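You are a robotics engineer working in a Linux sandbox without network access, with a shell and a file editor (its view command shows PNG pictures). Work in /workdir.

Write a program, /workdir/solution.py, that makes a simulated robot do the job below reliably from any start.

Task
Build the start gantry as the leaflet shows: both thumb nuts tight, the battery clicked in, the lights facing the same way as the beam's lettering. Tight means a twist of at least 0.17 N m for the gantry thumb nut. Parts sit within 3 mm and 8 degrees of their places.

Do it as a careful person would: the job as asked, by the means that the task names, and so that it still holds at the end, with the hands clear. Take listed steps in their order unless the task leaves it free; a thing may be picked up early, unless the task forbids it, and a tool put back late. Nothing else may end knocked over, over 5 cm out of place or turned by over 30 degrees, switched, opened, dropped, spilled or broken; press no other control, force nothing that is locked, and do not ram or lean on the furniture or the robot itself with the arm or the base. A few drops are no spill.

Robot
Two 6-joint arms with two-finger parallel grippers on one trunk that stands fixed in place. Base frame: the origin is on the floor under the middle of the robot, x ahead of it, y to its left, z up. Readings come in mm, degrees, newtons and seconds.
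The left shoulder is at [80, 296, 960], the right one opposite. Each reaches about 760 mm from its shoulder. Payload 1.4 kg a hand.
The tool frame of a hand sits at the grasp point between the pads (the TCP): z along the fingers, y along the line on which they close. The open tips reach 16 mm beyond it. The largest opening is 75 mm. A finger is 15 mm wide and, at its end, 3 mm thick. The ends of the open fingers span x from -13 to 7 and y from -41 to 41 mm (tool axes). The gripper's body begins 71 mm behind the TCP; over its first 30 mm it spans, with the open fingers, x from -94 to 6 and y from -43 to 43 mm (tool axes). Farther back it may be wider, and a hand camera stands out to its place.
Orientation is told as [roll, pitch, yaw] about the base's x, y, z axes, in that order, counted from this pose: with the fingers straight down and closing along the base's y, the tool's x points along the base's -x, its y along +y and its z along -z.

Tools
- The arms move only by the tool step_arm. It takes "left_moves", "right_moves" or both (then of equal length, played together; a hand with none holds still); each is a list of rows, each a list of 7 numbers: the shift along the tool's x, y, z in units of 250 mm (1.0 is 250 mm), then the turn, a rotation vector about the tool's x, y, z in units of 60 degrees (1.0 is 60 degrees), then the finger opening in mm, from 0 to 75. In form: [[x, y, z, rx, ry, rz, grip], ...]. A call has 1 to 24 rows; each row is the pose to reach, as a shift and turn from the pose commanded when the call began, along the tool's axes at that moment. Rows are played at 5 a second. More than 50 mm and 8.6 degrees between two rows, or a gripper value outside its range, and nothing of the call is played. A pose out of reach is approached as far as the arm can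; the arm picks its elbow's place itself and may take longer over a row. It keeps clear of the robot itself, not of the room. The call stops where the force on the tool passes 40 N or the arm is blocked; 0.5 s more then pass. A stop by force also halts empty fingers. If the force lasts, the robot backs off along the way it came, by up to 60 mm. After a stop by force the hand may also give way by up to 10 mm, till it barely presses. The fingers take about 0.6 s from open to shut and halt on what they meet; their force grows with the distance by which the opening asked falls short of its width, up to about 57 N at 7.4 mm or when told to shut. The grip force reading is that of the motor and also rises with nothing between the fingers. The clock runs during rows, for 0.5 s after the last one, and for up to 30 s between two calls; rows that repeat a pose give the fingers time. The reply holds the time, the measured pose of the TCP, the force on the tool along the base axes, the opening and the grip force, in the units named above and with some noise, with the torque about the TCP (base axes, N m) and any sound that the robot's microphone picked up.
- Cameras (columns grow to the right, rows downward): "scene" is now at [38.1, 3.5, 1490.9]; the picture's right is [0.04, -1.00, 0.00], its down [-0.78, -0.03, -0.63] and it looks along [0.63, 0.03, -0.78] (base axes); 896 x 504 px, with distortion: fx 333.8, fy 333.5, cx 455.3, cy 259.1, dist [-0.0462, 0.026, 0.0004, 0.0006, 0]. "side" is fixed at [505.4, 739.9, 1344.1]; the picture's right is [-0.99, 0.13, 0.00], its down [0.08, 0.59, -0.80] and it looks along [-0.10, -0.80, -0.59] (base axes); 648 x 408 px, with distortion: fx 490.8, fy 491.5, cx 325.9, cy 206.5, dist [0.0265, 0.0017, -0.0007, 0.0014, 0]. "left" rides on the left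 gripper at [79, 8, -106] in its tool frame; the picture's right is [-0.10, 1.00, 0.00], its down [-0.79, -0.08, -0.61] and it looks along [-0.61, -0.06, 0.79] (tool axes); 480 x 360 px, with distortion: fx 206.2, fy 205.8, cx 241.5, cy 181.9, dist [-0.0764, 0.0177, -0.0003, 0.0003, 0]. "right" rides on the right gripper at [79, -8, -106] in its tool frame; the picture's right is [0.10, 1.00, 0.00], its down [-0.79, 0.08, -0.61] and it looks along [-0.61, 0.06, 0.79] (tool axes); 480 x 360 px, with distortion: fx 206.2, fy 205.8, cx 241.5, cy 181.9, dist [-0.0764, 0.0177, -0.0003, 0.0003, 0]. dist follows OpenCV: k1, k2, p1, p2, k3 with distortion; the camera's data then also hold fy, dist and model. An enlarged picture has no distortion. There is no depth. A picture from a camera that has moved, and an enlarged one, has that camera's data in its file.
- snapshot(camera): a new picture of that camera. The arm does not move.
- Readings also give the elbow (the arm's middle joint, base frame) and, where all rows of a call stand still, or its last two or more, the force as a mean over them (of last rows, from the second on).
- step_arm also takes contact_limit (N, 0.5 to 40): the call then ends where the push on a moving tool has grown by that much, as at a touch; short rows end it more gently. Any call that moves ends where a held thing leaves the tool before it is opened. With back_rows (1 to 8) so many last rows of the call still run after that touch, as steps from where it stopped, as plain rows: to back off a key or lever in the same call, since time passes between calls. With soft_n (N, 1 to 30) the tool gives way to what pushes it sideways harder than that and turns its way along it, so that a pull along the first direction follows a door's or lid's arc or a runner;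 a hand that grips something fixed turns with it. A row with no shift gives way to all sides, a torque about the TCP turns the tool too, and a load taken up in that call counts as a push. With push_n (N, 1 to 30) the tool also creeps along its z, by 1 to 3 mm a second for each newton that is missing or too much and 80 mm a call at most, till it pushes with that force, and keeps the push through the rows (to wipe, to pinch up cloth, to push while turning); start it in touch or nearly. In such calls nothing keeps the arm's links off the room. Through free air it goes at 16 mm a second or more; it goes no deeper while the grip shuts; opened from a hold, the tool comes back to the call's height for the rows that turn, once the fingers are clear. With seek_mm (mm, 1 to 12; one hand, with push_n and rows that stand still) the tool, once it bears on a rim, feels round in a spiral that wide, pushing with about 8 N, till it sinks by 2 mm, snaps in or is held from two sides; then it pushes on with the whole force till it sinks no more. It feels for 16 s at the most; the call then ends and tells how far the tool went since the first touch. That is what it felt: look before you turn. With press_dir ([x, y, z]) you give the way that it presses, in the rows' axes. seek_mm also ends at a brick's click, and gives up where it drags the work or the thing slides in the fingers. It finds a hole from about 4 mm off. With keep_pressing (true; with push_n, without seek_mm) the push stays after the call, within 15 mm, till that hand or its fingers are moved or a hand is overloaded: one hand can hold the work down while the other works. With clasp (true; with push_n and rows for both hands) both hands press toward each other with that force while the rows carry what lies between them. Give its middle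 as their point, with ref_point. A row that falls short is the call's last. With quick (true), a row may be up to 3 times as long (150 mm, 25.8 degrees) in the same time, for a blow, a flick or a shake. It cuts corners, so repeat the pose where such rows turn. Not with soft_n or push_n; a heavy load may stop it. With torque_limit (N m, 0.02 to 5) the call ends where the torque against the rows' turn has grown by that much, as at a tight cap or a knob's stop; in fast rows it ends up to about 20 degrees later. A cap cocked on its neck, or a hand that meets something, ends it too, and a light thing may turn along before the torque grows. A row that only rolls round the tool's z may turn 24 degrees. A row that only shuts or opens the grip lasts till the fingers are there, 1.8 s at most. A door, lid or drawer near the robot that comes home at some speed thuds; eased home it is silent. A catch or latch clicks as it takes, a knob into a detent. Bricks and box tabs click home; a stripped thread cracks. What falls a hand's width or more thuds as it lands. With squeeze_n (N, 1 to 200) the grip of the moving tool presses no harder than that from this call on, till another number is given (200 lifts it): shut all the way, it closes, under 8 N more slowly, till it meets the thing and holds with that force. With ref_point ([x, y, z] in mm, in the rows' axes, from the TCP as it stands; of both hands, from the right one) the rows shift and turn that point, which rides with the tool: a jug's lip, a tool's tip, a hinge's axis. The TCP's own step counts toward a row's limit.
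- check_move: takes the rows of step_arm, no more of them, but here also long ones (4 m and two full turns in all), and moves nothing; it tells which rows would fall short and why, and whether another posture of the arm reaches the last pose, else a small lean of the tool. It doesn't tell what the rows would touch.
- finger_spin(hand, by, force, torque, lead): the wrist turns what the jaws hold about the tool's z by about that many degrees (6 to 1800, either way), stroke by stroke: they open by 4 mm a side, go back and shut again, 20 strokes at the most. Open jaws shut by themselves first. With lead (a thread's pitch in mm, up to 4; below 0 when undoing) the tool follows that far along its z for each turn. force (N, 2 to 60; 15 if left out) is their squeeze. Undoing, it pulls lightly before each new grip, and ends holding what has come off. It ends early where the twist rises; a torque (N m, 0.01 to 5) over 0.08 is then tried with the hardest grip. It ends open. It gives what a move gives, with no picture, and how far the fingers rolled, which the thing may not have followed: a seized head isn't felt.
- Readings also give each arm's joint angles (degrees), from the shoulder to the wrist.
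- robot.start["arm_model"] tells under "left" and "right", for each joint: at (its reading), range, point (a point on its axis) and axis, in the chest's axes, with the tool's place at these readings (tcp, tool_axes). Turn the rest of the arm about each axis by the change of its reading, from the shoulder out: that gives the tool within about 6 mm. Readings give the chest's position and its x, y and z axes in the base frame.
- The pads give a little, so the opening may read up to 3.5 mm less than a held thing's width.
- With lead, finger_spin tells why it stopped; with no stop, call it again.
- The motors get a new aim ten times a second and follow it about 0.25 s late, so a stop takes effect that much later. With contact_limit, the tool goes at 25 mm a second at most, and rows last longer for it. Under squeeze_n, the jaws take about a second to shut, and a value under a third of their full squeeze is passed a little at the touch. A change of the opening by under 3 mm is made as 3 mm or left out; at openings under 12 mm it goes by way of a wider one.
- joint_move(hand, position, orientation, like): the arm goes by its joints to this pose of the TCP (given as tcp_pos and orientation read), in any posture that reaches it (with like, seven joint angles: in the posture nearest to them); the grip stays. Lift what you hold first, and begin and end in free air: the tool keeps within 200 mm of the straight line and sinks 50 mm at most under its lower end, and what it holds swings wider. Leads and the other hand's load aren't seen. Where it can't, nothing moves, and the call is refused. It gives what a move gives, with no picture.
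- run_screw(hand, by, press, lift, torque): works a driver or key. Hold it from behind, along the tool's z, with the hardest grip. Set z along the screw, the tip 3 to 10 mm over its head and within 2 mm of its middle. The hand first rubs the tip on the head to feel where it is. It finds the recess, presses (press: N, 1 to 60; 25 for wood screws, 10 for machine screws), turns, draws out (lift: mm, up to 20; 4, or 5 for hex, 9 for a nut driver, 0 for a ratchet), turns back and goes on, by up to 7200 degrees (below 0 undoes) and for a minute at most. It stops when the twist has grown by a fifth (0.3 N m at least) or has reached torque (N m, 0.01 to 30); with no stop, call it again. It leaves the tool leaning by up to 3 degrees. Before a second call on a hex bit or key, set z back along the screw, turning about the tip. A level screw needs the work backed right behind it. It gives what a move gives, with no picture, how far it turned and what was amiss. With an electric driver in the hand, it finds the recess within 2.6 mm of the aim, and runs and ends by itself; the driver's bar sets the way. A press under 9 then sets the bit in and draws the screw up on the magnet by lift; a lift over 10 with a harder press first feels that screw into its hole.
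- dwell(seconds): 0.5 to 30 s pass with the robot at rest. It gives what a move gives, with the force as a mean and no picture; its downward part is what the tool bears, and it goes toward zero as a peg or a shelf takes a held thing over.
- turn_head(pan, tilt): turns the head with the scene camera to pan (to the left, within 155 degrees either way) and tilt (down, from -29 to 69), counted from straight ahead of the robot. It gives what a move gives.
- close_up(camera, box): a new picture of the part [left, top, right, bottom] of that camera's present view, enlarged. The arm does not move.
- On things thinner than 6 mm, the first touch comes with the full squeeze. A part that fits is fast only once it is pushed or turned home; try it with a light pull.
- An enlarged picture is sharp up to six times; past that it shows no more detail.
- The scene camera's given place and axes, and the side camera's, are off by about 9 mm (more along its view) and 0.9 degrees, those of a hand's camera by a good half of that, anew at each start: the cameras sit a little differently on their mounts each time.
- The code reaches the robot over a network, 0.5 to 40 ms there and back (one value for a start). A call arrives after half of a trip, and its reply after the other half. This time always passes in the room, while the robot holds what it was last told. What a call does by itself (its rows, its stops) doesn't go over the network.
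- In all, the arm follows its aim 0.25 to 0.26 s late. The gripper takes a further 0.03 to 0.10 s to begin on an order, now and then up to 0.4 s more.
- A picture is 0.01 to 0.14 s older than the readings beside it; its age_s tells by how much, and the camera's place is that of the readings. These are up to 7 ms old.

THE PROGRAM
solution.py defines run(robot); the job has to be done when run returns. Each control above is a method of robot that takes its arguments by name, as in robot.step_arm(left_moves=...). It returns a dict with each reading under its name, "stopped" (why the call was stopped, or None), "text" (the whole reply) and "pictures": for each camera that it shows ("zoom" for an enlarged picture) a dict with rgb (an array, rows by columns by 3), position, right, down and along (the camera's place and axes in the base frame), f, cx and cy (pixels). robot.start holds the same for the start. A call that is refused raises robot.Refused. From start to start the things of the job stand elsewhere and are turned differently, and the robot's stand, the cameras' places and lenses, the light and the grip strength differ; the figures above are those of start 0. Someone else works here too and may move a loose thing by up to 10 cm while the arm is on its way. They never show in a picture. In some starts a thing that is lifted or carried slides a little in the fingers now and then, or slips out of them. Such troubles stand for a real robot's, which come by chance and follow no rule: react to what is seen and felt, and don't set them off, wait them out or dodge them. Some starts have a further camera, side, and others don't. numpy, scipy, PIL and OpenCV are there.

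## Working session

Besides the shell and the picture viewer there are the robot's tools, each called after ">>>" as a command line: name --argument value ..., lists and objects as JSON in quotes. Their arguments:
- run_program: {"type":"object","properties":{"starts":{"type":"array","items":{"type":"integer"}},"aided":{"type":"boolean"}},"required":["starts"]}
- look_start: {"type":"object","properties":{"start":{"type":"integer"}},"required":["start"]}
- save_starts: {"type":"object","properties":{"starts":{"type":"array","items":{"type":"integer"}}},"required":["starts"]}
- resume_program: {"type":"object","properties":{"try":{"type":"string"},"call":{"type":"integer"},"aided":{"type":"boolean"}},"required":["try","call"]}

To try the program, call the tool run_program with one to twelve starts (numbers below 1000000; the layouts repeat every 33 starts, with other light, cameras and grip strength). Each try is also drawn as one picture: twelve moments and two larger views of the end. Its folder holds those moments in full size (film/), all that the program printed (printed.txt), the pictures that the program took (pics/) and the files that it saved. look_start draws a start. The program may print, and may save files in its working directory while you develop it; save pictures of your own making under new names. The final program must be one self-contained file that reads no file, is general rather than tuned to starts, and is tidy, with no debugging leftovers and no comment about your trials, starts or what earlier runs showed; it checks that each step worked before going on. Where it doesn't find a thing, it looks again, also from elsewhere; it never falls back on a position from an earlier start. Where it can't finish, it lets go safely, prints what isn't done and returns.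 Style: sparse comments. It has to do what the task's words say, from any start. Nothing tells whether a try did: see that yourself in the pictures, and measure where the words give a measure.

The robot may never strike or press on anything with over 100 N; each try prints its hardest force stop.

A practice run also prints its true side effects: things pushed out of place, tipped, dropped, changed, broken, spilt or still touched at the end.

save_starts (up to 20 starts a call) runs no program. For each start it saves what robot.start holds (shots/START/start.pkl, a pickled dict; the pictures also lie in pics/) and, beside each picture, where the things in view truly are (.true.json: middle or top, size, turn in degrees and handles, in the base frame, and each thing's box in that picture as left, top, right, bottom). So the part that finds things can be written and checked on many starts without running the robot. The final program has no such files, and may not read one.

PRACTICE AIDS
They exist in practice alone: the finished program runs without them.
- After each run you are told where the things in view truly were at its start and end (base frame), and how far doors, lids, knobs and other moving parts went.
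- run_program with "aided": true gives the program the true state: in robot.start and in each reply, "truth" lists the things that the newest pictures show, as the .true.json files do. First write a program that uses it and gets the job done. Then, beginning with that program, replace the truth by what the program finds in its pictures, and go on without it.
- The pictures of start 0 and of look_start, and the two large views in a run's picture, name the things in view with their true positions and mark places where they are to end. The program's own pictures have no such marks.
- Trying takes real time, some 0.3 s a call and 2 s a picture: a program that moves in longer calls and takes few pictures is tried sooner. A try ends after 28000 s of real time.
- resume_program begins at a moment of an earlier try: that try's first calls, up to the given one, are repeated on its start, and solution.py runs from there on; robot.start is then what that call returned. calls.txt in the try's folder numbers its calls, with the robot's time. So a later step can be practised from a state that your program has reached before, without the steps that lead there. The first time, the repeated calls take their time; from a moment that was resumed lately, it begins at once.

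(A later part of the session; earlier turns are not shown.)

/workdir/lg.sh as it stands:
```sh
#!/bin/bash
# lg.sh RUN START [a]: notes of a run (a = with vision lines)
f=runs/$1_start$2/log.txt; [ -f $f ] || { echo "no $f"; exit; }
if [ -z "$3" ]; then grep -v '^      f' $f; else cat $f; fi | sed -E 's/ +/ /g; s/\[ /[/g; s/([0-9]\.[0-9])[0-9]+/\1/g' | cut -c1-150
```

>>> run_program --starts '[250,251,253,254,256,257,258,259,260,261,262,263]'

```text
start 250: the program ran to its end; ended at 1874 s after 1820 calls; force stops 0; side effects: none; picture: runs/042_start250/film.png
truly, at the start (base frame, mm): gantry base middle [482.0, 141.0, 820.0], turned -107.0 degrees; gantry beam middle [366.0, 124.0, 751.0], turned 87.0 degrees; truss tower middle [468.0, 332.0, 800.0], turned -88.0 degrees; truss tower middle [557.0, 374.0, 800.0], turned -57.0 degrees; red start light middle [376.0, -71.0, 760.0], turned -120.0 degrees; yellow start light middle [359.0, -202.0, 760.0], turned -48.0 degrees; green start light middle [298.0, 18.0, 760.0], turned -76.0 degrees; chequered flag middle [527.0, -127.0, 784.0], turned 0.0 degrees; gantry thumb nut middle [300.0, 74.0, 746.0], turned 63.0 degrees; gantry thumb nut middle [275.0, 438.0, 746.0], turned -129.0 degrees; block battery middle [379.0, 375.0, 749.0], turned -25.0 degrees; start gantry leaflet middle [651.0, 112.0, 883.0], turned -91.0 degrees
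truly, at the end (base frame, mm): gantry base middle [381.0, 78.0, 820.0], turned -102.0 degrees; gantry beam middle [381.0, 78.0, 878.0], turned -102.0 degrees; truss tower middle [355.0, -45.0, 807.0], turned -102.0 degrees; truss tower middle [407.0, 200.0, 807.0], turned -12.0 degrees; red start light middle [385.0, 108.0, 891.0], turned -102.0 degrees; yellow start light middle [379.0, 79.0, 891.0], turned -102.0 degrees; green start light middle [373.0, 49.0, 891.0], turned -102.0 degrees; chequered flag middle [363.0, -6.0, 915.0], turned -103.0 degrees; gantry thumb nut middle [355.0, -44.0, 889.0], turned 33.0 degrees; gantry thumb nut middle [407.0, 200.0, 889.0], turned 96.0 degrees; block battery middle [396.0, 149.0, 906.0], turned 78.0 degrees
truly, parts that move: pedal bin lid turns from 0 (shut) to 94 (open) degrees: -0 at the start, -0 to -0 on the way, -0 at the end
Trying again: stopped in row 5 (left hand): the held thing left the tool; the commanded pose is now the measured one.
Trying again: the tower 1 did not go in.
Trying again: stopped in row 11 (left hand): the held thing left the tool; the commanded pose is now the measured one.
Trying again: the beam did not go in.
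Trying again: the beam did not go in.
The nut 1 stood a twist of 0.42 N m.
The nut 2 stood a twist of 0.41 N m.
The battery clicked in.
The gantry is built.
t 1873 cpu 160

start 251: the program ran to its end; ended at 1314 s after 1125 calls; force stops 0; side effects: none; picture: runs/042_start251/film.png
truly, at the start (base frame, mm): gantry base middle [386.0, -65.0, 820.0], turned -88.0 degrees; gantry beam middle [298.0, 25.0, 751.0], turned -94.0 degrees; truss tower middle [374.0, 192.0, 800.0], turned -110.0 degrees; truss tower middle [506.0, 194.0, 800.0], turned -79.0 degrees; red start light middle [497.0, -72.0, 760.0], turned 112.0 degrees; yellow start light middle [252.0, -368.0, 760.0], turned -47.0 degrees; green start light middle [227.0, -317.0, 760.0], turned -167.0 degrees; chequered flag middle [448.0, -323.0, 784.0], turned 73.0 degrees; gantry thumb nut middle [215.0, -92.0, 746.0], turned 36.0 degrees; gantry thumb nut middle [261.0, 211.0, 746.0], turned -8.0 degrees; block battery middle [320.0, 301.0, 749.0], turned 128.0 degrees; start gantry leaflet middle [618.0, -27.0, 883.0], turned -90.0 degrees
truly, at the end (base frame, mm): gantry base middle [385.0, -65.0, 820.0], turned -88.0 degrees; gantry beam middle [384.0, -65.0, 878.0], turned -88.0 degrees; truss tower middle [389.0, -190.0, 807.0], turned -176.0 degrees; truss tower middle [380.0, 60.0, 807.0], turned -88.0 degrees; red start light middle [382.0, -35.0, 891.0], turned -88.0 degrees; yellow start light middle [383.0, -65.0, 891.0], turned -87.0 degrees; green start light middle [384.0, -95.0, 891.0], turned -88.0 degrees; chequered flag middle [388.0, -151.0, 915.0], turned -88.0 degrees; gantry thumb nut middle [390.0, -190.0, 889.0], turned 7.0 degrees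; gantry thumb nut middle [380.0, 60.0, 889.0], turned 165.0 degrees; block battery middle [382.0, 6.0, 906.0], turned -88.0 degrees
truly, parts that move: pedal bin lid turns from 0 (shut) to 94 (open) degrees: -0 at the start, -0 to -0 on the way, -0 at the end
The nut 1 stood a twist of 0.39 N m.
Trying again: a move fell short.
Trying again: a move fell short.
The nut 2 stood a twist of 0.41 N m.
Trying again: stopped in row 5 (left hand): the held thing left the tool; the commanded pose is now the measured one.
The battery clicked in.
The gantry is built.
t 1312 cpu 90

start 253: the program ran to its end; ended at 1437 s after 1299 calls; force stops 0; side effects: none; picture: runs/042_start253/film.png
truly, at the start (base frame, mm): gantry base middle [495.0, 96.0, 820.0], turned -105.0 degrees; gantry beam middle [378.0, 86.0, 751.0], turned -94.0 degrees; truss tower middle [587.0, 318.0, 800.0], turned -114.0 degrees; truss tower middle [432.0, 355.0, 800.0], turned -116.0 degrees; red start light middle [544.0, -185.0, 760.0], turned 31.0 degrees; yellow start light middle [575.0, -290.0, 760.0], turned 133.0 degrees; green start light middle [297.0, -393.0, 760.0], turned -115.0 degrees; chequered flag middle [478.0, -109.0, 784.0], turned -77.0 degrees; gantry thumb nut middle [297.0, -84.0, 746.0], turned -30.0 degrees; gantry thumb nut middle [513.0, 419.0, 746.0], turned -118.0 degrees; block battery middle [309.0, 446.0, 749.0], turned 91.0 degrees; start gantry leaflet middle [662.0, 70.0, 883.0], turned -90.0 degrees
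truly, at the end (base frame, mm): gantry base middle [387.0, 55.0, 820.0], turned -94.0 degrees; gantry beam middle [387.0, 54.0, 878.0], turned -94.0 degrees; truss tower middle [395.0, 179.0, 807.0], turned -95.0 degrees; truss tower middle [379.0, -70.0, 807.0], turned 176.0 degrees; red start light middle [387.0, 84.0, 891.0], turned -95.0 degrees; yellow start light middle [385.0, 54.0, 891.0], turned -94.0 degrees; green start light middle [383.0, 24.0, 891.0], turned -93.0 degrees; chequered flag middle [381.0, -32.0, 915.0], turned -94.0 degrees; gantry thumb nut middle [395.0, 179.0, 889.0], turned 29.0 degrees; gantry thumb nut middle [379.0, -70.0, 889.0], turned 136.0 degrees; block battery middle [392.0, 126.0, 906.0], turned -94.0 degrees
truly, parts that move: pedal bin lid turns from 0 (shut) to 94 (open) degrees: -0 at the start, -0 to -0 on the way, -0 at the end
The nut 1 stood a twist of 0.40 N m.
The nut 2 stood a twist of 0.39 N m.
The battery clicked in.
The gantry is built.
t 1436 cpu 131

start 254: the program ran to its end; ended at 1361 s after 1148 calls; force stops 0; side effects: none; picture: runs/042_start254/film.png
truly, at the start (base frame, mm): gantry base middle [557.0, 39.0, 820.0], turned -82.0 degrees; gantry beam middle [399.0, 80.0, 751.0], turned -94.0 degrees; truss tower middle [517.0, 356.0, 800.0], turned -106.0 degrees; truss tower middle [628.0, 263.0, 800.0], turned -91.0 degrees; red start light middle [433.0, -280.0, 760.0], turned -164.0 degrees; yellow start light middle [386.0, -97.0, 760.0], turned 117.0 degrees; green start light middle [554.0, -152.0, 760.0], turned 33.0 degrees; chequered flag middle [563.0, -332.0, 784.0], turned -105.0 degrees; gantry thumb nut middle [463.0, -16.0, 746.0], turned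 -142.0 degrees; gantry thumb nut middle [603.0, 403.0, 746.0], turned 149.0 degrees; block battery middle [568.0, 226.0, 749.0], turned -73.0 degrees
truly, at the end (base frame, mm): gantry base middle [385.0, 37.0, 820.0], turned -88.0 degrees; gantry beam middle [385.0, 37.0, 878.0], turned -89.0 degrees; truss tower middle [388.0, -88.0, 807.0], turned -178.0 degrees; truss tower middle [382.0, 162.0, 807.0], turned -88.0 degrees; red start light middle [383.0, 67.0, 891.0], turned -88.0 degrees; yellow start light middle [383.0, 37.0, 891.0], turned -87.0 degrees; green start light middle [384.0, 7.0, 891.0], turned -90.0 degrees; chequered flag middle [387.0, -49.0, 915.0], turned -87.0 degrees; gantry thumb nut middle [388.0, -88.0, 889.0], turned 126.0 degrees; gantry thumb nut middle [382.0, 162.0, 889.0], turned 133.0 degrees; block battery middle [384.0, 109.0, 906.0], turned 92.0 degrees
truly, parts that move: pedal bin lid turns from 0 (shut) to 94 (open) degrees: -0 at the start, -0 to -0 on the way, -0 at the end
The nut 1 stood a twist of 0.41 N m.
The nut 2 stood a twist of 0.43 N m.
The battery clicked in.
The gantry is built.
t 1359 cpu 98

start 256: the program ran to its end; ended at 1256 s after 1101 calls; force stops 0; side effects: none; picture: runs/042_start256/film.png
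truly, at the start (base frame, mm): gantry base middle [432.0, 70.0, 820.0], turned -110.0 degrees; gantry beam middle [265.0, -61.0, 751.0], turned -84.0 degrees; truss tower middle [504.0, 265.0, 800.0], turned -66.0 degrees; truss tower middle [415.0, 268.0, 800.0], turned -78.0 degrees; red start light middle [422.0, -187.0, 760.0], turned -118.0 degrees; yellow start light middle [282.0, -348.0, 760.0], turned -77.0 degrees; green start light middle [331.0, -138.0, 760.0], turned 141.0 degrees; chequered flag middle [470.0, -295.0, 784.0], turned -123.0 degrees; gantry thumb nut middle [319.0, 346.0, 746.0], turned -82.0 degrees; gantry thumb nut middle [634.0, 316.0, 746.0], turned 147.0 degrees; block battery middle [262.0, 258.0, 749.0], turned 107.0 degrees; start gantry leaflet middle [612.0, 0.0, 883.0], turned -89.0 degrees
truly, at the end (base frame, mm): gantry base middle [393.0, 46.0, 820.0], turned -89.0 degrees; gantry beam middle [393.0, 46.0, 878.0], turned -89.0 degrees; truss tower middle [391.0, 171.0, 807.0], turned 1.0 degrees; truss tower middle [395.0, -78.0, 807.0], turned -89.0 degrees; red start light middle [391.0, 76.0, 891.0], turned -89.0 degrees; yellow start light middle [392.0, 46.0, 891.0], turned -90.0 degrees; green start light middle [392.0, 16.0, 891.0], turned -88.0 degrees; chequered flag middle [395.0, -40.0, 915.0], turned -88.0 degrees; gantry thumb nut middle [395.0, -79.0, 889.0], turned 143.0 degrees; gantry thumb nut middle [391.0, 171.0, 889.0], turned 123.0 degrees; block battery middle [393.0, 118.0, 906.0], turned 92.0 degrees
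truly, parts that move: pedal bin lid turns from 0 (shut) to 94 (open) degrees: -0 at the start, -0 to -0 on the way, -0 at the end
The nut 1 stood a twist of 0.41 N m.
The nut 2 stood a twist of 0.41 N m.
The battery clicked in.
Trying again: the yellow light was not seen over its place.
The gantry is built.
t 1255 cpu 87

start 257: the program ran to its end; ended at 1313 s after 1116 calls; force stops 0; side effects: none; picture: runs/042_start257/film.png
truly, at the start (base frame, mm): gantry base middle [480.0, 80.0, 820.0], turned -89.0 degrees; gantry beam middle [344.0, 132.0, 751.0], turned 94.0 degrees; truss tower middle [394.0, 340.0, 800.0], turned -75.0 degrees; truss tower middle [557.0, 405.0, 800.0], turned -67.0 degrees; red start light middle [452.0, -213.0, 760.0], turned 59.0 degrees; yellow start light middle [548.0, 26.0, 760.0], turned 179.0 degrees; green start light middle [509.0, -117.0, 760.0], turned 60.0 degrees; chequered flag middle [590.0, -229.0, 784.0], turned -42.0 degrees; gantry thumb nut middle [559.0, 350.0, 746.0], turned 155.0 degrees; gantry thumb nut middle [366.0, 412.0, 746.0], turned 83.0 degrees; block battery middle [270.0, 34.0, 749.0], turned 167.0 degrees; start gantry leaflet middle [667.0, 52.0, 883.0], turned -90.0 degrees
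truly, at the end (base frame, mm): gantry base middle [432.0, 64.0, 820.0], turned -93.0 degrees; gantry beam middle [432.0, 63.0, 878.0], turned 87.0 degrees; truss tower middle [425.0, -61.0, 807.0], turned -93.0 degrees; truss tower middle [439.0, 188.0, 807.0], turned -93.0 degrees; red start light middle [432.0, 33.0, 891.0], turned 88.0 degrees; yellow start light middle [433.0, 63.0, 891.0], turned 88.0 degrees; green start light middle [435.0, 93.0, 891.0], turned 88.0 degrees; chequered flag middle [436.0, 150.0, 915.0], turned 87.0 degrees; gantry thumb nut middle [439.0, 188.0, 889.0], turned 133.0 degrees; gantry thumb nut middle [425.0, -61.0, 889.0], turned 64.0 degrees; block battery middle [428.0, -8.0, 906.0], turned -92.0 degrees
truly, parts that move: pedal bin lid turns from 0 (shut) to 94 (open) degrees: -0 at the start, -0 to -0 on the way, -0 at the end
The nut 1 stood a twist of 0.40 N m.
The nut 2 stood a twist of 0.42 N m.
The battery clicked in.
The gantry is built.
t 1312 cpu 98

start 258: the program ran to its end; ended at 1333 s after 1122 calls; force stops 0; side effects: none; picture: runs/042_start258/film.png
truly, at the start (base frame, mm): gantry base middle [484.0, 37.0, 820.0], turned -80.0 degrees; gantry beam middle [359.0, 91.0, 751.0], turned 82.0 degrees; truss tower middle [573.0, 259.0, 800.0], turned -98.0 degrees; truss tower middle [511.0, 310.0, 800.0], turned -52.0 degrees; red start light middle [523.0, -259.0, 760.0], turned -62.0 degrees; yellow start light middle [379.0, -286.0, 760.0], turned -80.0 degrees; green start light middle [406.0, -377.0, 752.0], turned -83.0 degrees; chequered flag middle [434.0, -449.0, 784.0], turned 156.0 degrees; gantry thumb nut middle [345.0, 407.0, 746.0], turned -126.0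 degrees; gantry thumb nut middle [444.0, 305.0, 746.0], turned -2.0 degrees; block battery middle [577.0, 158.0, 749.0], turned -79.0 degrees; start gantry leaflet middle [692.0, 24.0, 883.0], turned -91.0 degrees
truly, at the end (base frame, mm): gantry base middle [385.0, 22.0, 820.0], turned -89.0 degrees; gantry beam middle [384.0, 22.0, 878.0], turned -90.0 degrees; truss tower middle [385.0, -103.0, 807.0], turned -180.0 degrees; truss tower middle [383.0, 147.0, 807.0], turned -89.0 degrees; red start light middle [383.0, 52.0, 891.0], turned -89.0 degrees; yellow start light middle [383.0, 22.0, 891.0], turned -89.0 degrees; green start light middle [383.0, -8.0, 891.0], turned -90.0 degrees; chequered flag middle [385.0, -64.0, 915.0], turned -89.0 degrees; gantry thumb nut middle [386.0, -103.0, 889.0], turned 94.0 degrees; gantry thumb nut middle [383.0, 147.0, 889.0], turned -7.0 degrees; block battery middle [384.0, 94.0, 906.0], turned -90.0 degrees
truly, parts that move: pedal bin lid turns from 0 (shut) to 94 (open) degrees: -0 at the start, -0 to -0 on the way, -0 at the end
The nut 1 stood a twist of 0.39 N m.
The nut 2 stood a twist of 0.39 N m.
The battery clicked in.
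The gantry is built.
t 1332 cpu 101

start 259: the program ran to its end; ended at 1374 s after 1142 calls; force stops 0; side effects: none; picture: runs/042_start259/film.png
truly, at the start (base frame, mm): gantry base middle [435.0, 18.0, 820.0], turned -92.0 degrees; gantry beam middle [315.0, 211.0, 751.0], turned 88.0 degrees; truss tower middle [503.0, 273.0, 800.0], turned -63.0 degrees; truss tower middle [584.0, 237.0, 800.0], turned -95.0 degrees; red start light middle [428.0, -432.0, 752.0], turned -82.0 degrees; yellow start light middle [452.0, -194.0, 760.0], turned -23.0 degrees; green start light middle [479.0, -301.0, 752.0], turned 39.0 degrees; chequered flag middle [347.0, -397.0, 784.0], turned -97.0 degrees; gantry thumb nut middle [365.0, 110.0, 746.0], turned -174.0 degrees; gantry thumb nut middle [557.0, 343.0, 746.0], turned 27.0 degrees; block battery middle [427.0, 261.0, 749.0], turned 26.0 degrees; start gantry leaflet middle [581.0, -69.0, 883.0], turned -91.0 degrees
truly, at the end (base frame, mm): gantry base middle [390.0, 8.0, 820.0], turned -89.0 degrees; gantry beam middle [390.0, 8.0, 878.0], turned 91.0 degrees; truss tower middle [389.0, 133.0, 807.0], turned -89.0 degrees; truss tower middle [392.0, -117.0, 807.0], turned -180.0 degrees; red start light middle [392.0, -22.0, 891.0], turned 92.0 degrees; yellow start light middle [392.0, 8.0, 891.0], turned 91.0 degrees; green start light middle [392.0, 38.0, 891.0], turned 91.0 degrees; chequered flag middle [389.0, 94.0, 915.0], turned 91.0 degrees; gantry thumb nut middle [392.0, -117.0, 889.0], turned 89.0 degrees; gantry thumb nut middle [389.0, 133.0, 889.0], turned 13.0 degrees; block battery middle [391.0, -64.0, 906.0], turned -89.0 degrees
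truly, parts that move: pedal bin lid turns from 0 (shut) to 94 (open) degrees: -0 at the start, -0 to -0 on the way, -0 at the end
The nut 1 stood a twist of 0.43 N m.
The nut 2 stood a twist of 0.41 N m.
The battery clicked in.
The gantry is built.
t 1373 cpu 98

start 260: the program ran to its end; ended at 1372 s after 1172 calls; force stops 0; side effects: none; picture: runs/042_start260/film.png
truly, at the start (base frame, mm): gantry base middle [428.0, -52.0, 820.0], turned -80.0 degrees; gantry beam middle [297.0, -6.0, 751.0], turned -97.0 degrees; truss tower middle [548.0, 235.0, 800.0], turned -89.0 degrees; truss tower middle [476.0, 211.0, 800.0], turned -69.0 degrees; red start light middle [372.0, -243.0, 760.0], turned -110.0 degrees; yellow start light middle [571.0, -399.0, 760.0], turned 45.0 degrees; green start light middle [262.0, -188.0, 760.0], turned 63.0 degrees; chequered flag middle [519.0, -291.0, 784.0], turned 105.0 degrees; gantry thumb nut middle [485.0, 142.0, 746.0], turned 143.0 degrees; gantry thumb nut middle [394.0, 235.0, 746.0], turned -98.0 degrees; block battery middle [282.0, 238.0, 749.0], turned -86.0 degrees; start gantry leaflet middle [658.0, -13.0, 883.0], turned -89.0 degrees
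truly, at the end (base frame, mm): gantry base middle [427.0, -53.0, 820.0], turned -80.0 degrees; gantry beam middle [427.0, -53.0, 878.0], turned -81.0 degrees; truss tower middle [448.0, -176.0, 807.0], turned -172.0 degrees; truss tower middle [406.0, 71.0, 807.0], turned -81.0 degrees; red start light middle [421.0, -24.0, 891.0], turned -80.0 degrees; yellow start light middle [426.0, -53.0, 891.0], turned -80.0 degrees; green start light middle [431.0, -83.0, 891.0], turned -80.0 degrees; chequered flag middle [441.0, -138.0, 915.0], turned -81.0 degrees; gantry thumb nut middle [407.0, 71.0, 889.0], turned 106.0 degrees; gantry thumb nut middle [448.0, -176.0, 889.0], turned -170.0 degrees; block battery middle [416.0, 18.0, 906.0], turned -80.0 degrees
truly, parts that move: pedal bin lid turns from 0 (shut) to 94 (open) degrees: -0 at the start, -0 to -0 on the way, -0 at the end
The nut 1 stood a twist of 0.41 N m.
The nut 2 stood a twist of 0.40 N m.
The battery clicked in.
Trying again: the yellow light is no longer there.
The gantry is built.
t 1371 cpu 90

start 261: the program ran to its end; ended at 1266 s after 1103 calls; force stops 0; side effects: none; picture: runs/042_start261/film.png
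truly, at the start (base frame, mm): gantry base middle [528.0, -74.0, 820.0], turned -74.0 degrees; gantry beam middle [403.0, -164.0, 751.0], turned 95.0 degrees; truss tower middle [560.0, 136.0, 800.0], turned -58.0 degrees; truss tower middle [501.0, 212.0, 800.0], turned -65.0 degrees; red start light middle [429.0, -345.0, 760.0], turned -123.0 degrees; yellow start light middle [504.0, -447.0, 760.0], turned -45.0 degrees; green start light middle [569.0, -524.0, 760.0], turned 18.0 degrees; chequered flag middle [515.0, -315.0, 784.0], turned 28.0 degrees; gantry thumb nut middle [420.0, 217.0, 746.0], turned 121.0 degrees; gantry thumb nut middle [330.0, 119.0, 746.0], turned -18.0 degrees; block battery middle [403.0, 95.0, 749.0], turned -93.0 degrees
truly, at the end (base frame, mm): gantry base middle [427.0, -20.0, 820.0], turned -85.0 degrees; gantry beam middle [426.0, -20.0, 878.0], turned 95.0 degrees; truss tower middle [438.0, -144.0, 807.0], turned -85.0 degrees; truss tower middle [416.0, 105.0, 807.0], turned -85.0 degrees; red start light middle [431.0, -50.0, 891.0], turned 95.0 degrees; yellow start light middle [428.0, -20.0, 891.0], turned 95.0 degrees; green start light middle [425.0, 10.0, 891.0], turned 95.0 degrees; chequered flag middle [418.0, 66.0, 915.0], turned 95.0 degrees; gantry thumb nut middle [416.0, 105.0, 889.0], turned 56.0 degrees; gantry thumb nut middle [438.0, -144.0, 889.0], turned -84.0 degrees; block battery middle [433.0, -91.0, 906.0], turned -85.0 degrees
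Trying again: stopped in row 5 (right hand): the held thing left the tool; the commanded pose is now the measured one.
The nut 1 stood a twist of 0.45 N m.
The nut 2 stood a twist of 0.40 N m.
The battery clicked in.
The gantry is built.
t 1265 cpu 89

start 262: the program ran to its end; ended at 1423 s after 1202 calls; force stops 0; side effects: none; picture: runs/042_start262/film.png
truly, at the start (base frame, mm): gantry base middle [461.0, 50.0, 820.0], turned -76.0 degrees; gantry beam middle [266.0, 170.0, 751.0], turned -99.0 degrees; truss tower middle [596.0, 299.0, 800.0], turned -107.0 degrees; truss tower middle [543.0, 421.0, 800.0], turned -49.0 degrees; red start light middle [463.0, -259.0, 760.0], turned -52.0 degrees; yellow start light middle [311.0, -99.0, 760.0], turned -14.0 degrees; green start light middle [417.0, -382.0, 751.0], turned 155.0 degrees; chequered flag middle [314.0, -259.0, 749.0], turned -141.0 degrees; gantry thumb nut middle [354.0, 183.0, 746.0], turned 93.0 degrees; gantry thumb nut middle [432.0, 319.0, 746.0], turned -43.0 degrees; block battery middle [586.0, 363.0, 749.0], turned 139.0 degrees; start gantry leaflet middle [628.0, 37.0, 883.0], turned -88.0 degrees
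truly, at the end (base frame, mm): gantry base middle [413.0, 50.0, 820.0], turned -94.0 degrees; gantry beam middle [413.0, 51.0, 878.0], turned 85.0 degrees; truss tower middle [423.0, 175.0, 807.0], turned -94.0 degrees; truss tower middle [403.0, -74.0, 807.0], turned -94.0 degrees; red start light middle [412.0, 21.0, 891.0], turned 85.0 degrees; yellow start light middle [415.0, 51.0, 891.0], turned 85.0 degrees; green start light middle [417.0, 80.0, 891.0], turned 86.0 degrees; chequered flag middle [420.0, 136.0, 915.0], turned 86.0 degrees; gantry thumb nut middle [403.0, -74.0, 889.0], turned 41.0 degrees; gantry thumb nut middle [423.0, 175.0, 889.0], turned -49.0 degrees; block battery middle [408.0, -21.0, 906.0], turned -95.0 degrees
truly, parts that move: pedal bin lid turns from 0 (shut) to 94 (open) degrees: -0 at the start, -0 to -0 on the way, -0 at the end
The nut 1 stood a twist of 0.39 N m.
The nut 2 stood a twist of 0.46 N m.
The battery clicked in.
Trying again: the yellow light is no longer there.
The gantry is built.
t 1422 cpu 98

start 263: the program ran to its end; ended at 1550 s after 1340 calls; force stops 0; side effects: none; picture: runs/042_start263/film.png
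truly, at the start (base frame, mm): gantry base middle [524.0, 148.0, 820.0], turned 73.0 degrees; gantry beam middle [399.0, 204.0, 751.0], turned -95.0 degrees; truss tower middle [656.0, 353.0, 800.0], turned -62.0 degrees; truss tower middle [505.0, 410.0, 800.0], turned -97.0 degrees; red start light middle [606.0, -265.0, 760.0], turned 143.0 degrees; yellow start light middle [539.0, -112.0, 760.0], turned 106.0 degrees; green start light middle [364.0, -10.0, 760.0], turned -154.0 degrees; chequered flag middle [356.0, -90.0, 784.0], turned 92.0 degrees; gantry thumb nut middle [359.0, 504.0, 746.0], turned 123.0 degrees; gantry thumb nut middle [338.0, 233.0, 746.0], turned -27.0 degrees; block battery middle [493.0, 341.0, 749.0], turned -77.0 degrees
truly, at the end (base frame, mm): gantry base middle [379.0, 24.0, 820.0], turned 88.0 degrees; gantry beam middle [378.0, 24.0, 878.0], turned 88.0 degrees; truss tower middle [383.0, 149.0, 807.0], turned -92.0 degrees; truss tower middle [374.0, -101.0, 807.0], turned 178.0 degrees; red start light middle [379.0, -6.0, 891.0], turned 88.0 degrees; yellow start light middle [380.0, 24.0, 891.0], turned 89.0 degrees; green start light middle [381.0, 54.0, 891.0], turned 88.0 degrees; chequered flag middle [382.0, 110.0, 915.0], turned 87.0 degrees; gantry thumb nut middle [374.0, -101.0, 889.0], turned 85.0 degrees; gantry thumb nut middle [383.0, 149.0, 889.0], turned -98.0 degrees; block battery middle [376.0, -48.0, 906.0], turned -92.0 degrees
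truly, parts that move: pedal bin lid turns from 0 (shut) to 94 (open) degrees: -0 at the start, -0 to -0 on the way, -0 at the end
The nut 1 stood a twist of 0.39 N m.
The nut 2 stood a twist of 0.39 N m.
The battery clicked in.
Trying again: the green light is no longer there.
The gantry is built.
t 1549 cpu 105
```

```bash
cd /workdir; mkdir -p v/src_042; cp src/*.py v/src_042/; for s in 250 251 253 254 256 257 258 259 260 261 262 263; do ./lg.sh 042 $s | grep -E "footing" | sed "s/^/$s /"; done; ./lg.sh 042 250 | cut -c1-170 | head -150
```

```text
250  193 [148] footing 0.2 0.5
253  158 [119] footing -0.1 0.7
254  226 [168] footing 0.4 0.4
256  104 [86] footing -0.2 0.5
257  163 [150] footing 0.1 0.4
258  169 [120] footing 0.0 0.2
259  161 [123] footing -0.1 0.3
261  184 [152] footing 0.2 0.4
262  116 [91] footing -0.2 0.1
263  260 [199] footing 0.4 0.2
 64 [51] site [380. 70.] 75 cost 14.8 from [480.8 132.2]
 64 [51] site beam [29.4 25.9]
 64 [51] == staging beam blocking True later None left 7.4 to [320. 260. 740.]
 91 [65] width 25.5 of 26 force 52.7
 107 [76] put down at height -2.1 off [-6.5 1.7 -0.7 0.3 1.5 -0.1]
 111 [80] == staging red light blocking True later None right 5.9 to [521.3 -240.7 740. ]
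 130 [92] width 23.1 of 24 force 53.2
 141 [103] put down at height -0.3 off [-4.5 -1.6 -0.2 -0.0 1.0 -0.2]
 172 [131] width 5.6 of 6 force 53.4
 174 [132] width 5.6 of 6 force 52.9
 175 [133] carry sag {'left': np.float64(6.7), 'right': np.float64(5.7)} weight {'left': 4.0, 'right': 4.0} off [-1.3 -0.1 -6.7 0.0 0.9 -0.0]
 177 [134] carry sag {'left': np.float64(4.5), 'right': np.float64(4.5)} weight {'left': np.float64(5.9), 'right': np.float64(5.6)} off [-0.6 0.2 -4.5
 178 [135] carry sag {'left': np.float64(0.1), 'right': np.float64(1.2)} weight {'left': np.float64(7.2), 'right': np.float64(6.9)} off [1.9 -0.0 -0.1
 181 [136] carry sag {'left': np.float64(-5.5), 'right': np.float64(-5.6)} weight {'left': np.float64(7.2), 'right': np.float64(6.9)} off [3.7 -0.5 5.
 183 [137] carry sag {'left': np.float64(-7.3), 'right': np.float64(-7.8)} weight {'left': np.float64(7.2), 'right': np.float64(6.9)} off [3.6 -0.5 7.
 193 [146] base off site [2.4 3.2 0.1 -0.1 0.2 2.5]
 193 [148] footing 0.2 0.5
 193 [149] == tower 1: left cost 1.4 tilt 30 stop None
 211 [162] width 23.4 of 24 force 52.8
 217 [168] witness merit 0.9 of 4 from [-124.9 -202.5 27.3]
 225 [173] SAYS stopped in row 5 (left hand): the held thing left the tool; the commanded pose is now the ['heard: thud']
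 227 [175] TROUBLE stopped in row 5 (left hand): the held thing left the tool; the commanded pose is now the measured one
 230 [182] == tower 2 blocks tower 1: left 4.7 to [460. 440. 740.]
 248 [194] width 23.4 of 24 force 53.0
 258 [205] put down at height 0.2 off [-3.4 0. 0.4 -0.0 0.8 0.0]
 262 [210] == tower 1: left cost 1.8 tilt 30 stop None
 275 [221] width 23.4 of 24 force 53.2
 286 [228] witness merit 0.9 of 35 from [-112.9 -134.5 163.5]
 295 [243] aligned 1 [-0.8 0.2 154.7 -0.9 -0.6 1.1] way [0.1 -0.0] sd [0.7 0.4 0.6 0.2 0.2 0.2]
 298 [245] sunk [-1.6 0.5 153.6 -0.8 -0.5 1.0]
 303 [246] wiggled [-1.3 0.6 153.1 -0.7 -0.6 1.0]
 303 [250] seen [-1.8 -0.0 154.5 -0.8 -0.3 0.8]
 303 [250] felt [-4.5 -0.2 152.2 -0.7 -0.3 0.8]
 313 [266] aligned 1 [-0.9 -0.1 154.1 -0.0 0.3 -0.2] way [0.1 -0.0] sd [0.6 0.4 0.4 0.2 0.2 0.2]
 315 [267] sunk [-0.9 0.0 152.7 0.1 0.3 -0.3]
 319 [268] wiggled [-0.6 0.1 152.4 0.1 0.2 -0.3]
 319 [272] seen [-1.1 -0.3 153.6 0.0 0.4 -0.3 ]
 319 [272] felt [-3.2 -0.2 152.1 0.0 0.5 -0.3 ]
 330 [293] aligned 2 [-1.4 -0.3 155.1 0.3 0.4 -0.4] way [0.1 -0.0] sd [0.6 0.3 0.3 0.1 0.2 0.2]
 332 [294] sunk [-1.3 0.3 152.2 0.7 0.3 -0.4]
 337 [295] wiggled [-1.1 0.2 151.8 0.7 0.2 -0.5]
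 337 [299] seen [-1.5 -0.3 153.3 0.6 0.4 -0.6]
 337 [299] felt [-3.3 -0.3 152.0 0.6 0.4 -0.6]
 343 [312] aligned 1 [-0.2 -0.6 154.8 0.2 0.3 -0.3] way [0.1 -0.0] sd [0.6 0.3 0.3 0.2 0.2 0.2]
 345 [313] sunk [-0.4 -0.3 152.0 0.5 0.2 -0.4 ]
 350 [314] wiggled [-0.1 -0.3 151.7 0.6 0.1 -0.3]
 350 [318] seen [-0.5 -0.6 153.1 0.5 0.3 -0.4]
 350 [318] felt [-2.1 -0.6 152.0 0.6 0.4 -0.4]
 362 [341] aligned 2 [-1.3 1.0 154.3 1.0 0.3 -0.2] way [0.1 -0.0] sd [0.6 0.3 0.3 0.1 0.2 0.2]
 364 [342] sunk [-1.2 1.3 152.1 1.3 0.2 -0.2]
 369 [343] wiggled [-0.8 1.0 151.7 1.3 0.1 -0.1]
 369 [347] seen [-1.2 0.9 152.8 1.3 0.3 -0.3 ]
 369 [347] felt [-2.5 0.9 152. 1.3 0.4 -0.3 ]
 373 [350] TROUBLE the tower 1 did not go in
 378 [354] SAYS stopped in row 11 (left hand): the held thing left the tool; the commanded pose is now the ['heard: thud']
 379 [355] TROUBLE stopped in row 11 (left hand): the held thing left the tool; the commanded pose is now the measured one
 381 [361] ['tower 1'] seem gone in scene camera
 381 [362] == green light blocks tower 1: left 6.1 to [400.7 281.3 740. ]
 400 [374] width 23.1 of 24 force 53.1
 413 [385] put down at height -1.7 off [-4.2 -0.2 -1.4 0.0 1.3 -0.2]
 417 [390] == tower 1: right cost 3.9 tilt 16 stop None
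 434 [402] width 23.4 of 24 force 52.5
 443 [409] witness merit 1.0 of 25 from [-174.9 129.3 100.5]
 462 [442] aligned 3 [-0.1 0.7 155.3 -0.3 0.0 0.8] way [0.0 0.0] sd [0.5 0.4 0.2 0.3 0.3 0.3]
 464 [443] sunk [-0.1 0.7 146.5 0. 0.5 0.9 ]
 464 [447] seen [-0.0 0.8 146.6 -0.0 0.7 1.0]
 464 [447] felt [-0.0 0.3 146.3 -0.0 0.6 1. ]
 468 [452] lowered [0.5 1.4 94.6 0.6 -0.5 -0.4]
 472 [457] lowered [1.0 1.6 17.1 0.2 -0.3 0.2 ]
 474 [462] lowered [0.5 1.1 2.1 -0.2 0.0 0.2]
 476 [467] pressed [0.2 0.6 1.3 0.0 -0.0 0.1]
 482 [475] seated ['right camera', 'left camera'] [0.3 0.7 2.1 -0.7 0.1 -0.0] [0.]
 482 [476] == tower 2: left cost 1.5 tilt 38 stop None
 500 [489] width 23.4 of 24 force 53.5
 508 [495] witness merit 0.9 of 4 from [-124.2 -202.3 27.1]
 542 [539] aligned 3 [-0.7 0.4 154.5 -1.8 -0.2 -0.3] way [0.0 -0.1] sd [0.6 0.4 0.2 0.1 0.2 0.1]
 543 [540] sunk [-0.6 0.4 152.9 -1.6 -0.4 -0.3]
 548 [541] wiggled [-0.6 0.7 152.7 -1.5 -0.4 -0.5]
 548 [545] seen [-0.8 0.2 153.6 -1.6 -0.3 -0.6]
 548 [545] felt [-0.8 -1.2 151.9 -1.6 -0.3 -0.6]
 577 [587] aligned 3 [-0.8 -0.0 155.1 1.7 -0.4 -0.6] way [0.0 -0.1] sd [0.5 0.5 0.3 0.1 0.1 0.1]
 578 [588] sunk [0.8 1.9 139.9 3.3 -1.8 -0.6]
 578 [592] seen [0.8 2.2 139.7 3.8 -1.8 -0.7]
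 578 [592] felt [0.7 0.3 137.4 3.8 -1.8 -0.7]
 581 [597] lowered [0.3 1.4 88. 0.1 -0.1 0.2 ]
 585 [602] lowered [0.1 0.8 16.5 0.2 -0.3 0.0]
 587 [607] lowered [-0.6 0.5 1.0 -0.0 0.0 -0.0]
 589 [612] pressed [-0.4 0.7 0.4 -0.0 0.0 -0.0]
 594 [620] seated ['left camera', 'right camera'] [-0.4 0.1 0.4 -0.5 -0.1 -1.2] [0.]
 594 [621] == beam: left cost 2.0 tilt 0 stop None
 615 [634] width 25.5 of 26 force 52.9
 621 [640] witness merit 0.7 of 23 from [-161.2 -281.4 86.9]
 654 [684] aligned 3 [-0.0 0.0 34.8 -0.7 1.3 -0.0] way [0.1 -0.0] sd [0.4 0.6 0.4 0.1 0.1 0.1]
 655 [685] sunk [0.2 1.0 28.1 0.2 1.1 -0.0]
 660 [686] wiggled [0.6 1.3 27.7 0.3 0.9 -0.0]
 660 [690] seen [1.5 0.7 28.1 0.2 0.7 -0.0]
 672 [716] aligned 3 [-0.5 -0.3 35.3 0.3 -0.2 -0.1] way [0.1 -0.0] sd [0.3 0.6 0.2 0.1 0.1 0.0]
 674 [717] sunk [-0.1 0.6 28.3 1.3 -0.4 -0.1]
 679 [718] wiggled [0.3 0.8 27.6 1.4 -0.6 -0.1 ]
 679 [722] seen [-0.7 0.6 28.2 1.3 0.6 -0.0]
 694 [751] aligned 3 [-0.7 -0.6 35.8 0.5 -0.0 0.0] way [0.1 -0.0] sd [0.4 0.7 0.3 0.1 0.1 0.0]
 695 [752] sunk [-0.2 0.7 27.9 1.7 -0.3 0.1 ]
 700 [753] wiggled [0.3 0.5 27.5 1.6 -0.5 0.0]
 700 [757] seen [-1.2 0.3 28.4 1.5 0.6 0.0]
 708 [775] aligned 2 [0.7 -0.5 35.6 0.1 -0.1 0.0] way [0.1 -0.0] sd [0.3 0.6 0.2 0.1 0.1 0.0]
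 710 [776] sunk [1.0 0.5 28.7 1.1 -0.4 0.0]
 714 [777] wiggled [1.5 0.7 28.0 1.2 -0.6 0.0]
 714 [781] seen [2.2 -0.0 28.4 1.1 0.6 0.0]
 720 [793] aligned 1 [-0.8 0.6 36.4 0.4 -0.3 -0.0] way [0.1 -0.0] sd [0.2 0.4 0.2 0.1 0.1 0.0]
 722 [794] sunk [-0.4 1.6 28.6 1.5 -0.6 -0.0]
 726 [795] wiggled [-0.0 1.5 28.4 1.5 -0.8 -0.0]
 726 [799] seen [-0.6 1.5 28.5 1.5 0.5 -0.0]
 729 [804] lowered [1.3 1.0 28.4 -0.6 0.6 0.0]
 731 [809] lowered [-1.2 1.5 28.4 -1.2 0.6 -0.0]
 733 [814] pressed [1.0 1.1 28.5 -1.1 0.6 -0.0]
 740 [820] pressed [0.8 1.2 28.5 -1.1 0.6 0. ]
 747 [826] pressed [1.0 1.1 28.5 -1.1 0.6 0. ]
 750 [829] TROUBLE the beam did not go in
 759 [838] witness merit 0.6 of 17 from [-247.8 -208.9 86.5]
 771 [859] aligned 2 [-0.5 -0.1 35.6 -0.0 -0.3 -0.0] way [0.1 -0.0] sd [0.3 0.3 0.3 0.1 0.1 0.0]
 773 [860] sunk [-0.5 0.8 28.8 0.9 -0.6 -0.0]
 778 [861] wiggled [-0.3 0.8 28.6 0.9 -0.6 -0.0]
 778 [865] seen [-0.5 0.2 29.1 0.8 0.9 0.1]
 788 [889] aligned 3 [0.1 -0.4 35.0 0.3 -0.0 0.0] way [0.1 -0.0] sd [0.3 0.3 0.2 0.1 0.1 0.0]
 790 [890] sunk [0.6 0.7 28.6 1.3 -0.3 0.0]
 794 [891] wiggled [0.8 0.9 28.5 1.3 -0.4 0.0]
 794 [895] seen [0.5 0.0 29.1 1.2 0.9 0.2 ]
 806 [920] aligned 3 [-0.8 -0.4 34.7 0.0 0.0 -0.0] way [0.1 -0.0] sd [0.2 0.3 0.2 0.1 0.1 0.0]
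 807 [921] sunk [-0.6 0.2 28.7 0.8 -0.2 -0.0]
 812 [922] wiggled [-0.5 0.2 28.6 0.8 -0.2 -0.1 ]
 812 [926] seen [-0.7 0.0 29.1 0.8 0.9 0.0]
 819 [943] aligned 2 [0.7 -0.4 35.1 0.5 -0.2 0.0] way [0.1 -0.0] sd [0.2 0.3 0.2 0.1 0.1 0.0]
 821 [944] sunk [0.8 0.4 28.8 1.4 -0.5 0.0]
 825 [945] wiggled [1.0 0.2 28.7 1.3 -0.5 0.0]
 825 [949] seen [0.8 -0.0 29.2 1.4 0.9 0.2]
 836 [974] aligned 3 [-0.4 0.5 35.1 0.8 -0.3 0.1 ] way [0.1 -0.0] sd [0.6 0.5 0.2 0.1 0.1 0.1]
 838 [975] sunk [-0.1 1.3 29.1 1.6 -0.6 0.1]
 842 [976] wiggled [0.0 1.3 29.0 1.6 -0.7 0.1]
 842 [980] seen [0.3 0.3 29.3 1.6 0.8 0.2]
 846 [983] TROUBLE the beam did not go in
 863 [996] put down at height -1.1 off [-4.7 2.1 -0.2 0.2 0.9 0.1]
 867 [1001] ['nut 1'] seem gone in scene camera
 867 [1003] == beam: left cost 2.2 tilt 0 stop None
 890 [1018] width 25.5 of 26 force 52.8
 901 [1025] witness merit 0.9 of 23 from [-168.6 -253.8 141.1]
 914 [1048] aligned 2 [-0.6 0.0 35.0 -0.2 0.4 -0.0] way [0.1 -0.1 ] sd [0.2 0.2 0.1 0.0 0.1 0.0]
 916 [1049] sunk [-0.1 0.7 25.3 0.8 -0.2 -0. ]
 916 [1053] seen [-0.0 0.7 25.4 0.8 -0.2 0.0]
 918 [1058] lowered [0.1 -0. 10.3 0.1 -0.0 0.0]
 920 [1063] lowered [0.4 -0. 0.6 -0.1 0.1 0.0]
```

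View /workdir/runs/042_start250/film.png

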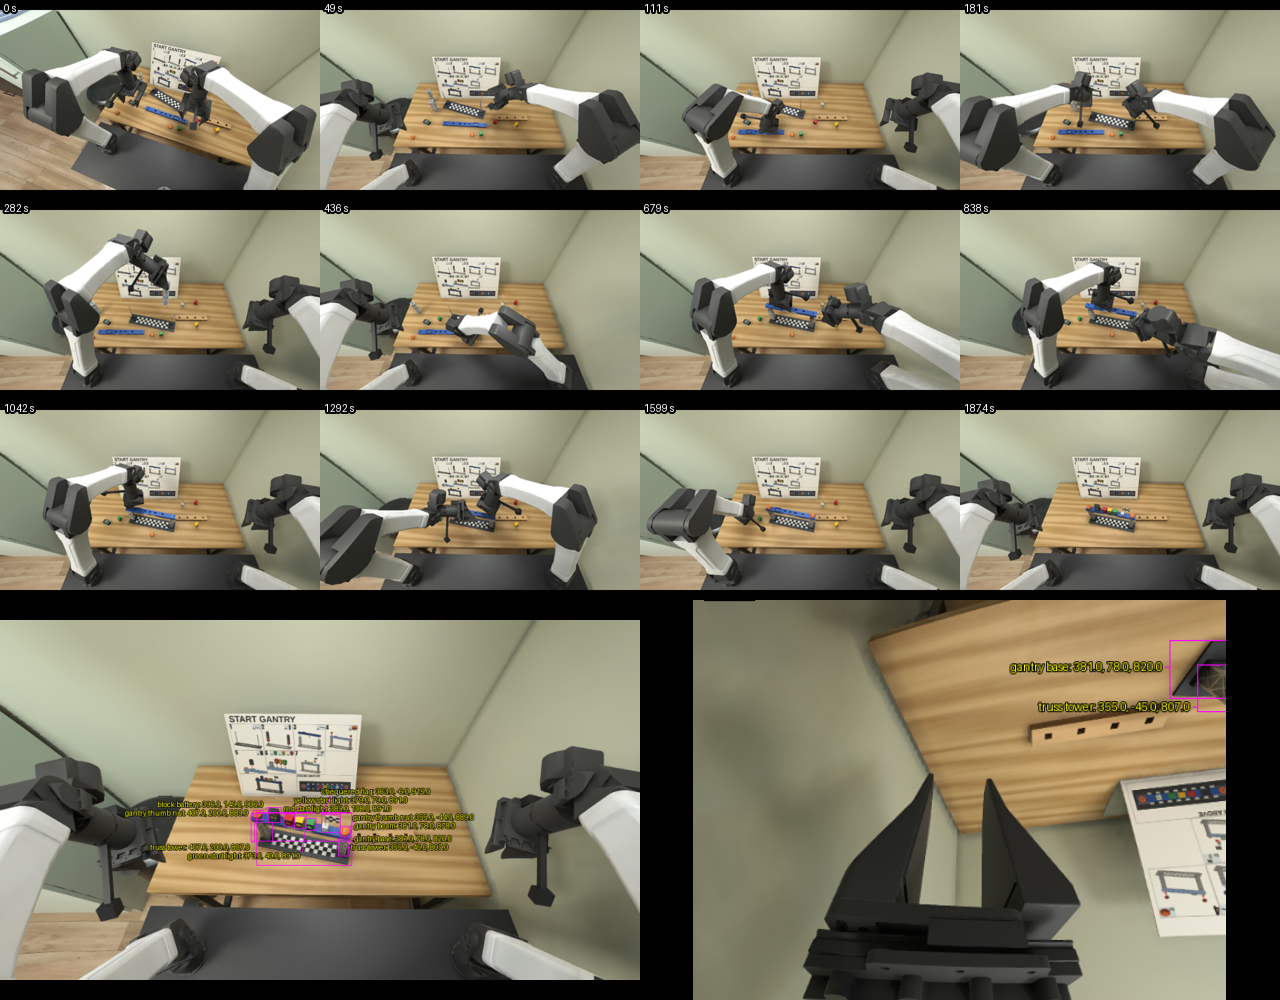

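```bash
cd /workdir; cat mt.py; ./lg.sh 042 250 a | awk -F'[][]' '$2>=228 && $2<=275' | cut -c1-200 | head -90
```

```text
"""mt.py RUN k1 k2 ... : montage of trace pictures, each scaled to 480 wide"""
import sys,glob,cv2,numpy as np
d='runs/%s_start%s'%tuple(sys.argv[1].split(':'))
ims=[]
for k in sys.argv[2:]:
    f=glob.glob(f'{d}/f{int(k):03d}_*')[0] if k.isdigit() else f'{d}/{k}'
    im=cv2.imread(f);s=480/im.shape[1];im=cv2.resize(im,None,fx=s,fy=s,interpolation=cv2.INTER_AREA)
    o=np.zeros((360,480,3),np.uint8);o[:im.shape[0]]=im[:360];cv2.putText(o,k[-20:],(2,354),0,.5,(0,255,255),1);ims.append(o)
c=min(len(ims),3 if len(ims)!=4 else 2)
while len(ims)%c: ims.append(np.zeros_like(ims[0]))
cv2.imwrite('v/m.png',np.vstack([np.hstack(ims[i:i+c]) for i in range(0,len(ims),c)]))
 286 [228] witness merit 0.9 of 35 from [-112.9 -134.5 163.5]
 295 [243] aligned 1 [-0.8 0.2 154.7 -0.9 -0.6 1.1] way [0.1 -0.0] sd [0.7 0.4 0.6 0.2 0.2 0.2]
 298 [245] sunk [-1.6 0.5 153.6 -0.8 -0.5 1.0]
 303 [246] wiggled [-1.3 0.6 153.1 -0.7 -0.6 1.0]
 303 [250] seen [-1.8 -0.0 154.5 -0.8 -0.3 0.8]
 303 [250] felt [-4.5 -0.2 152.2 -0.7 -0.3 0.8]
 313 [266] aligned 1 [-0.9 -0.1 154.1 -0.0 0.3 -0.2] way [0.1 -0.0] sd [0.6 0.4 0.4 0.2 0.2 0.2]
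 315 [267] sunk [-0.9 0.0 152.7 0.1 0.3 -0.3]
 319 [268] wiggled [-0.6 0.1 152.4 0.1 0.2 -0.3]
 319 [272] seen [-1.1 -0.3 153.6 0.0 0.4 -0.3 ]
 319 [272] felt [-3.2 -0.2 152.1 0.0 0.5 -0.3 ]
 f494 1002 t867 scene nut 1 b0.3 c-0.9 L53 [238.9 -672.5 0.1 -0.1 0. 15.9] id
 f495 1003 t867 scene nut 1 b0.4 c-0.9 L36 [247.2 -676.7 12.1 -84.6 31.5 -16.7] id
```

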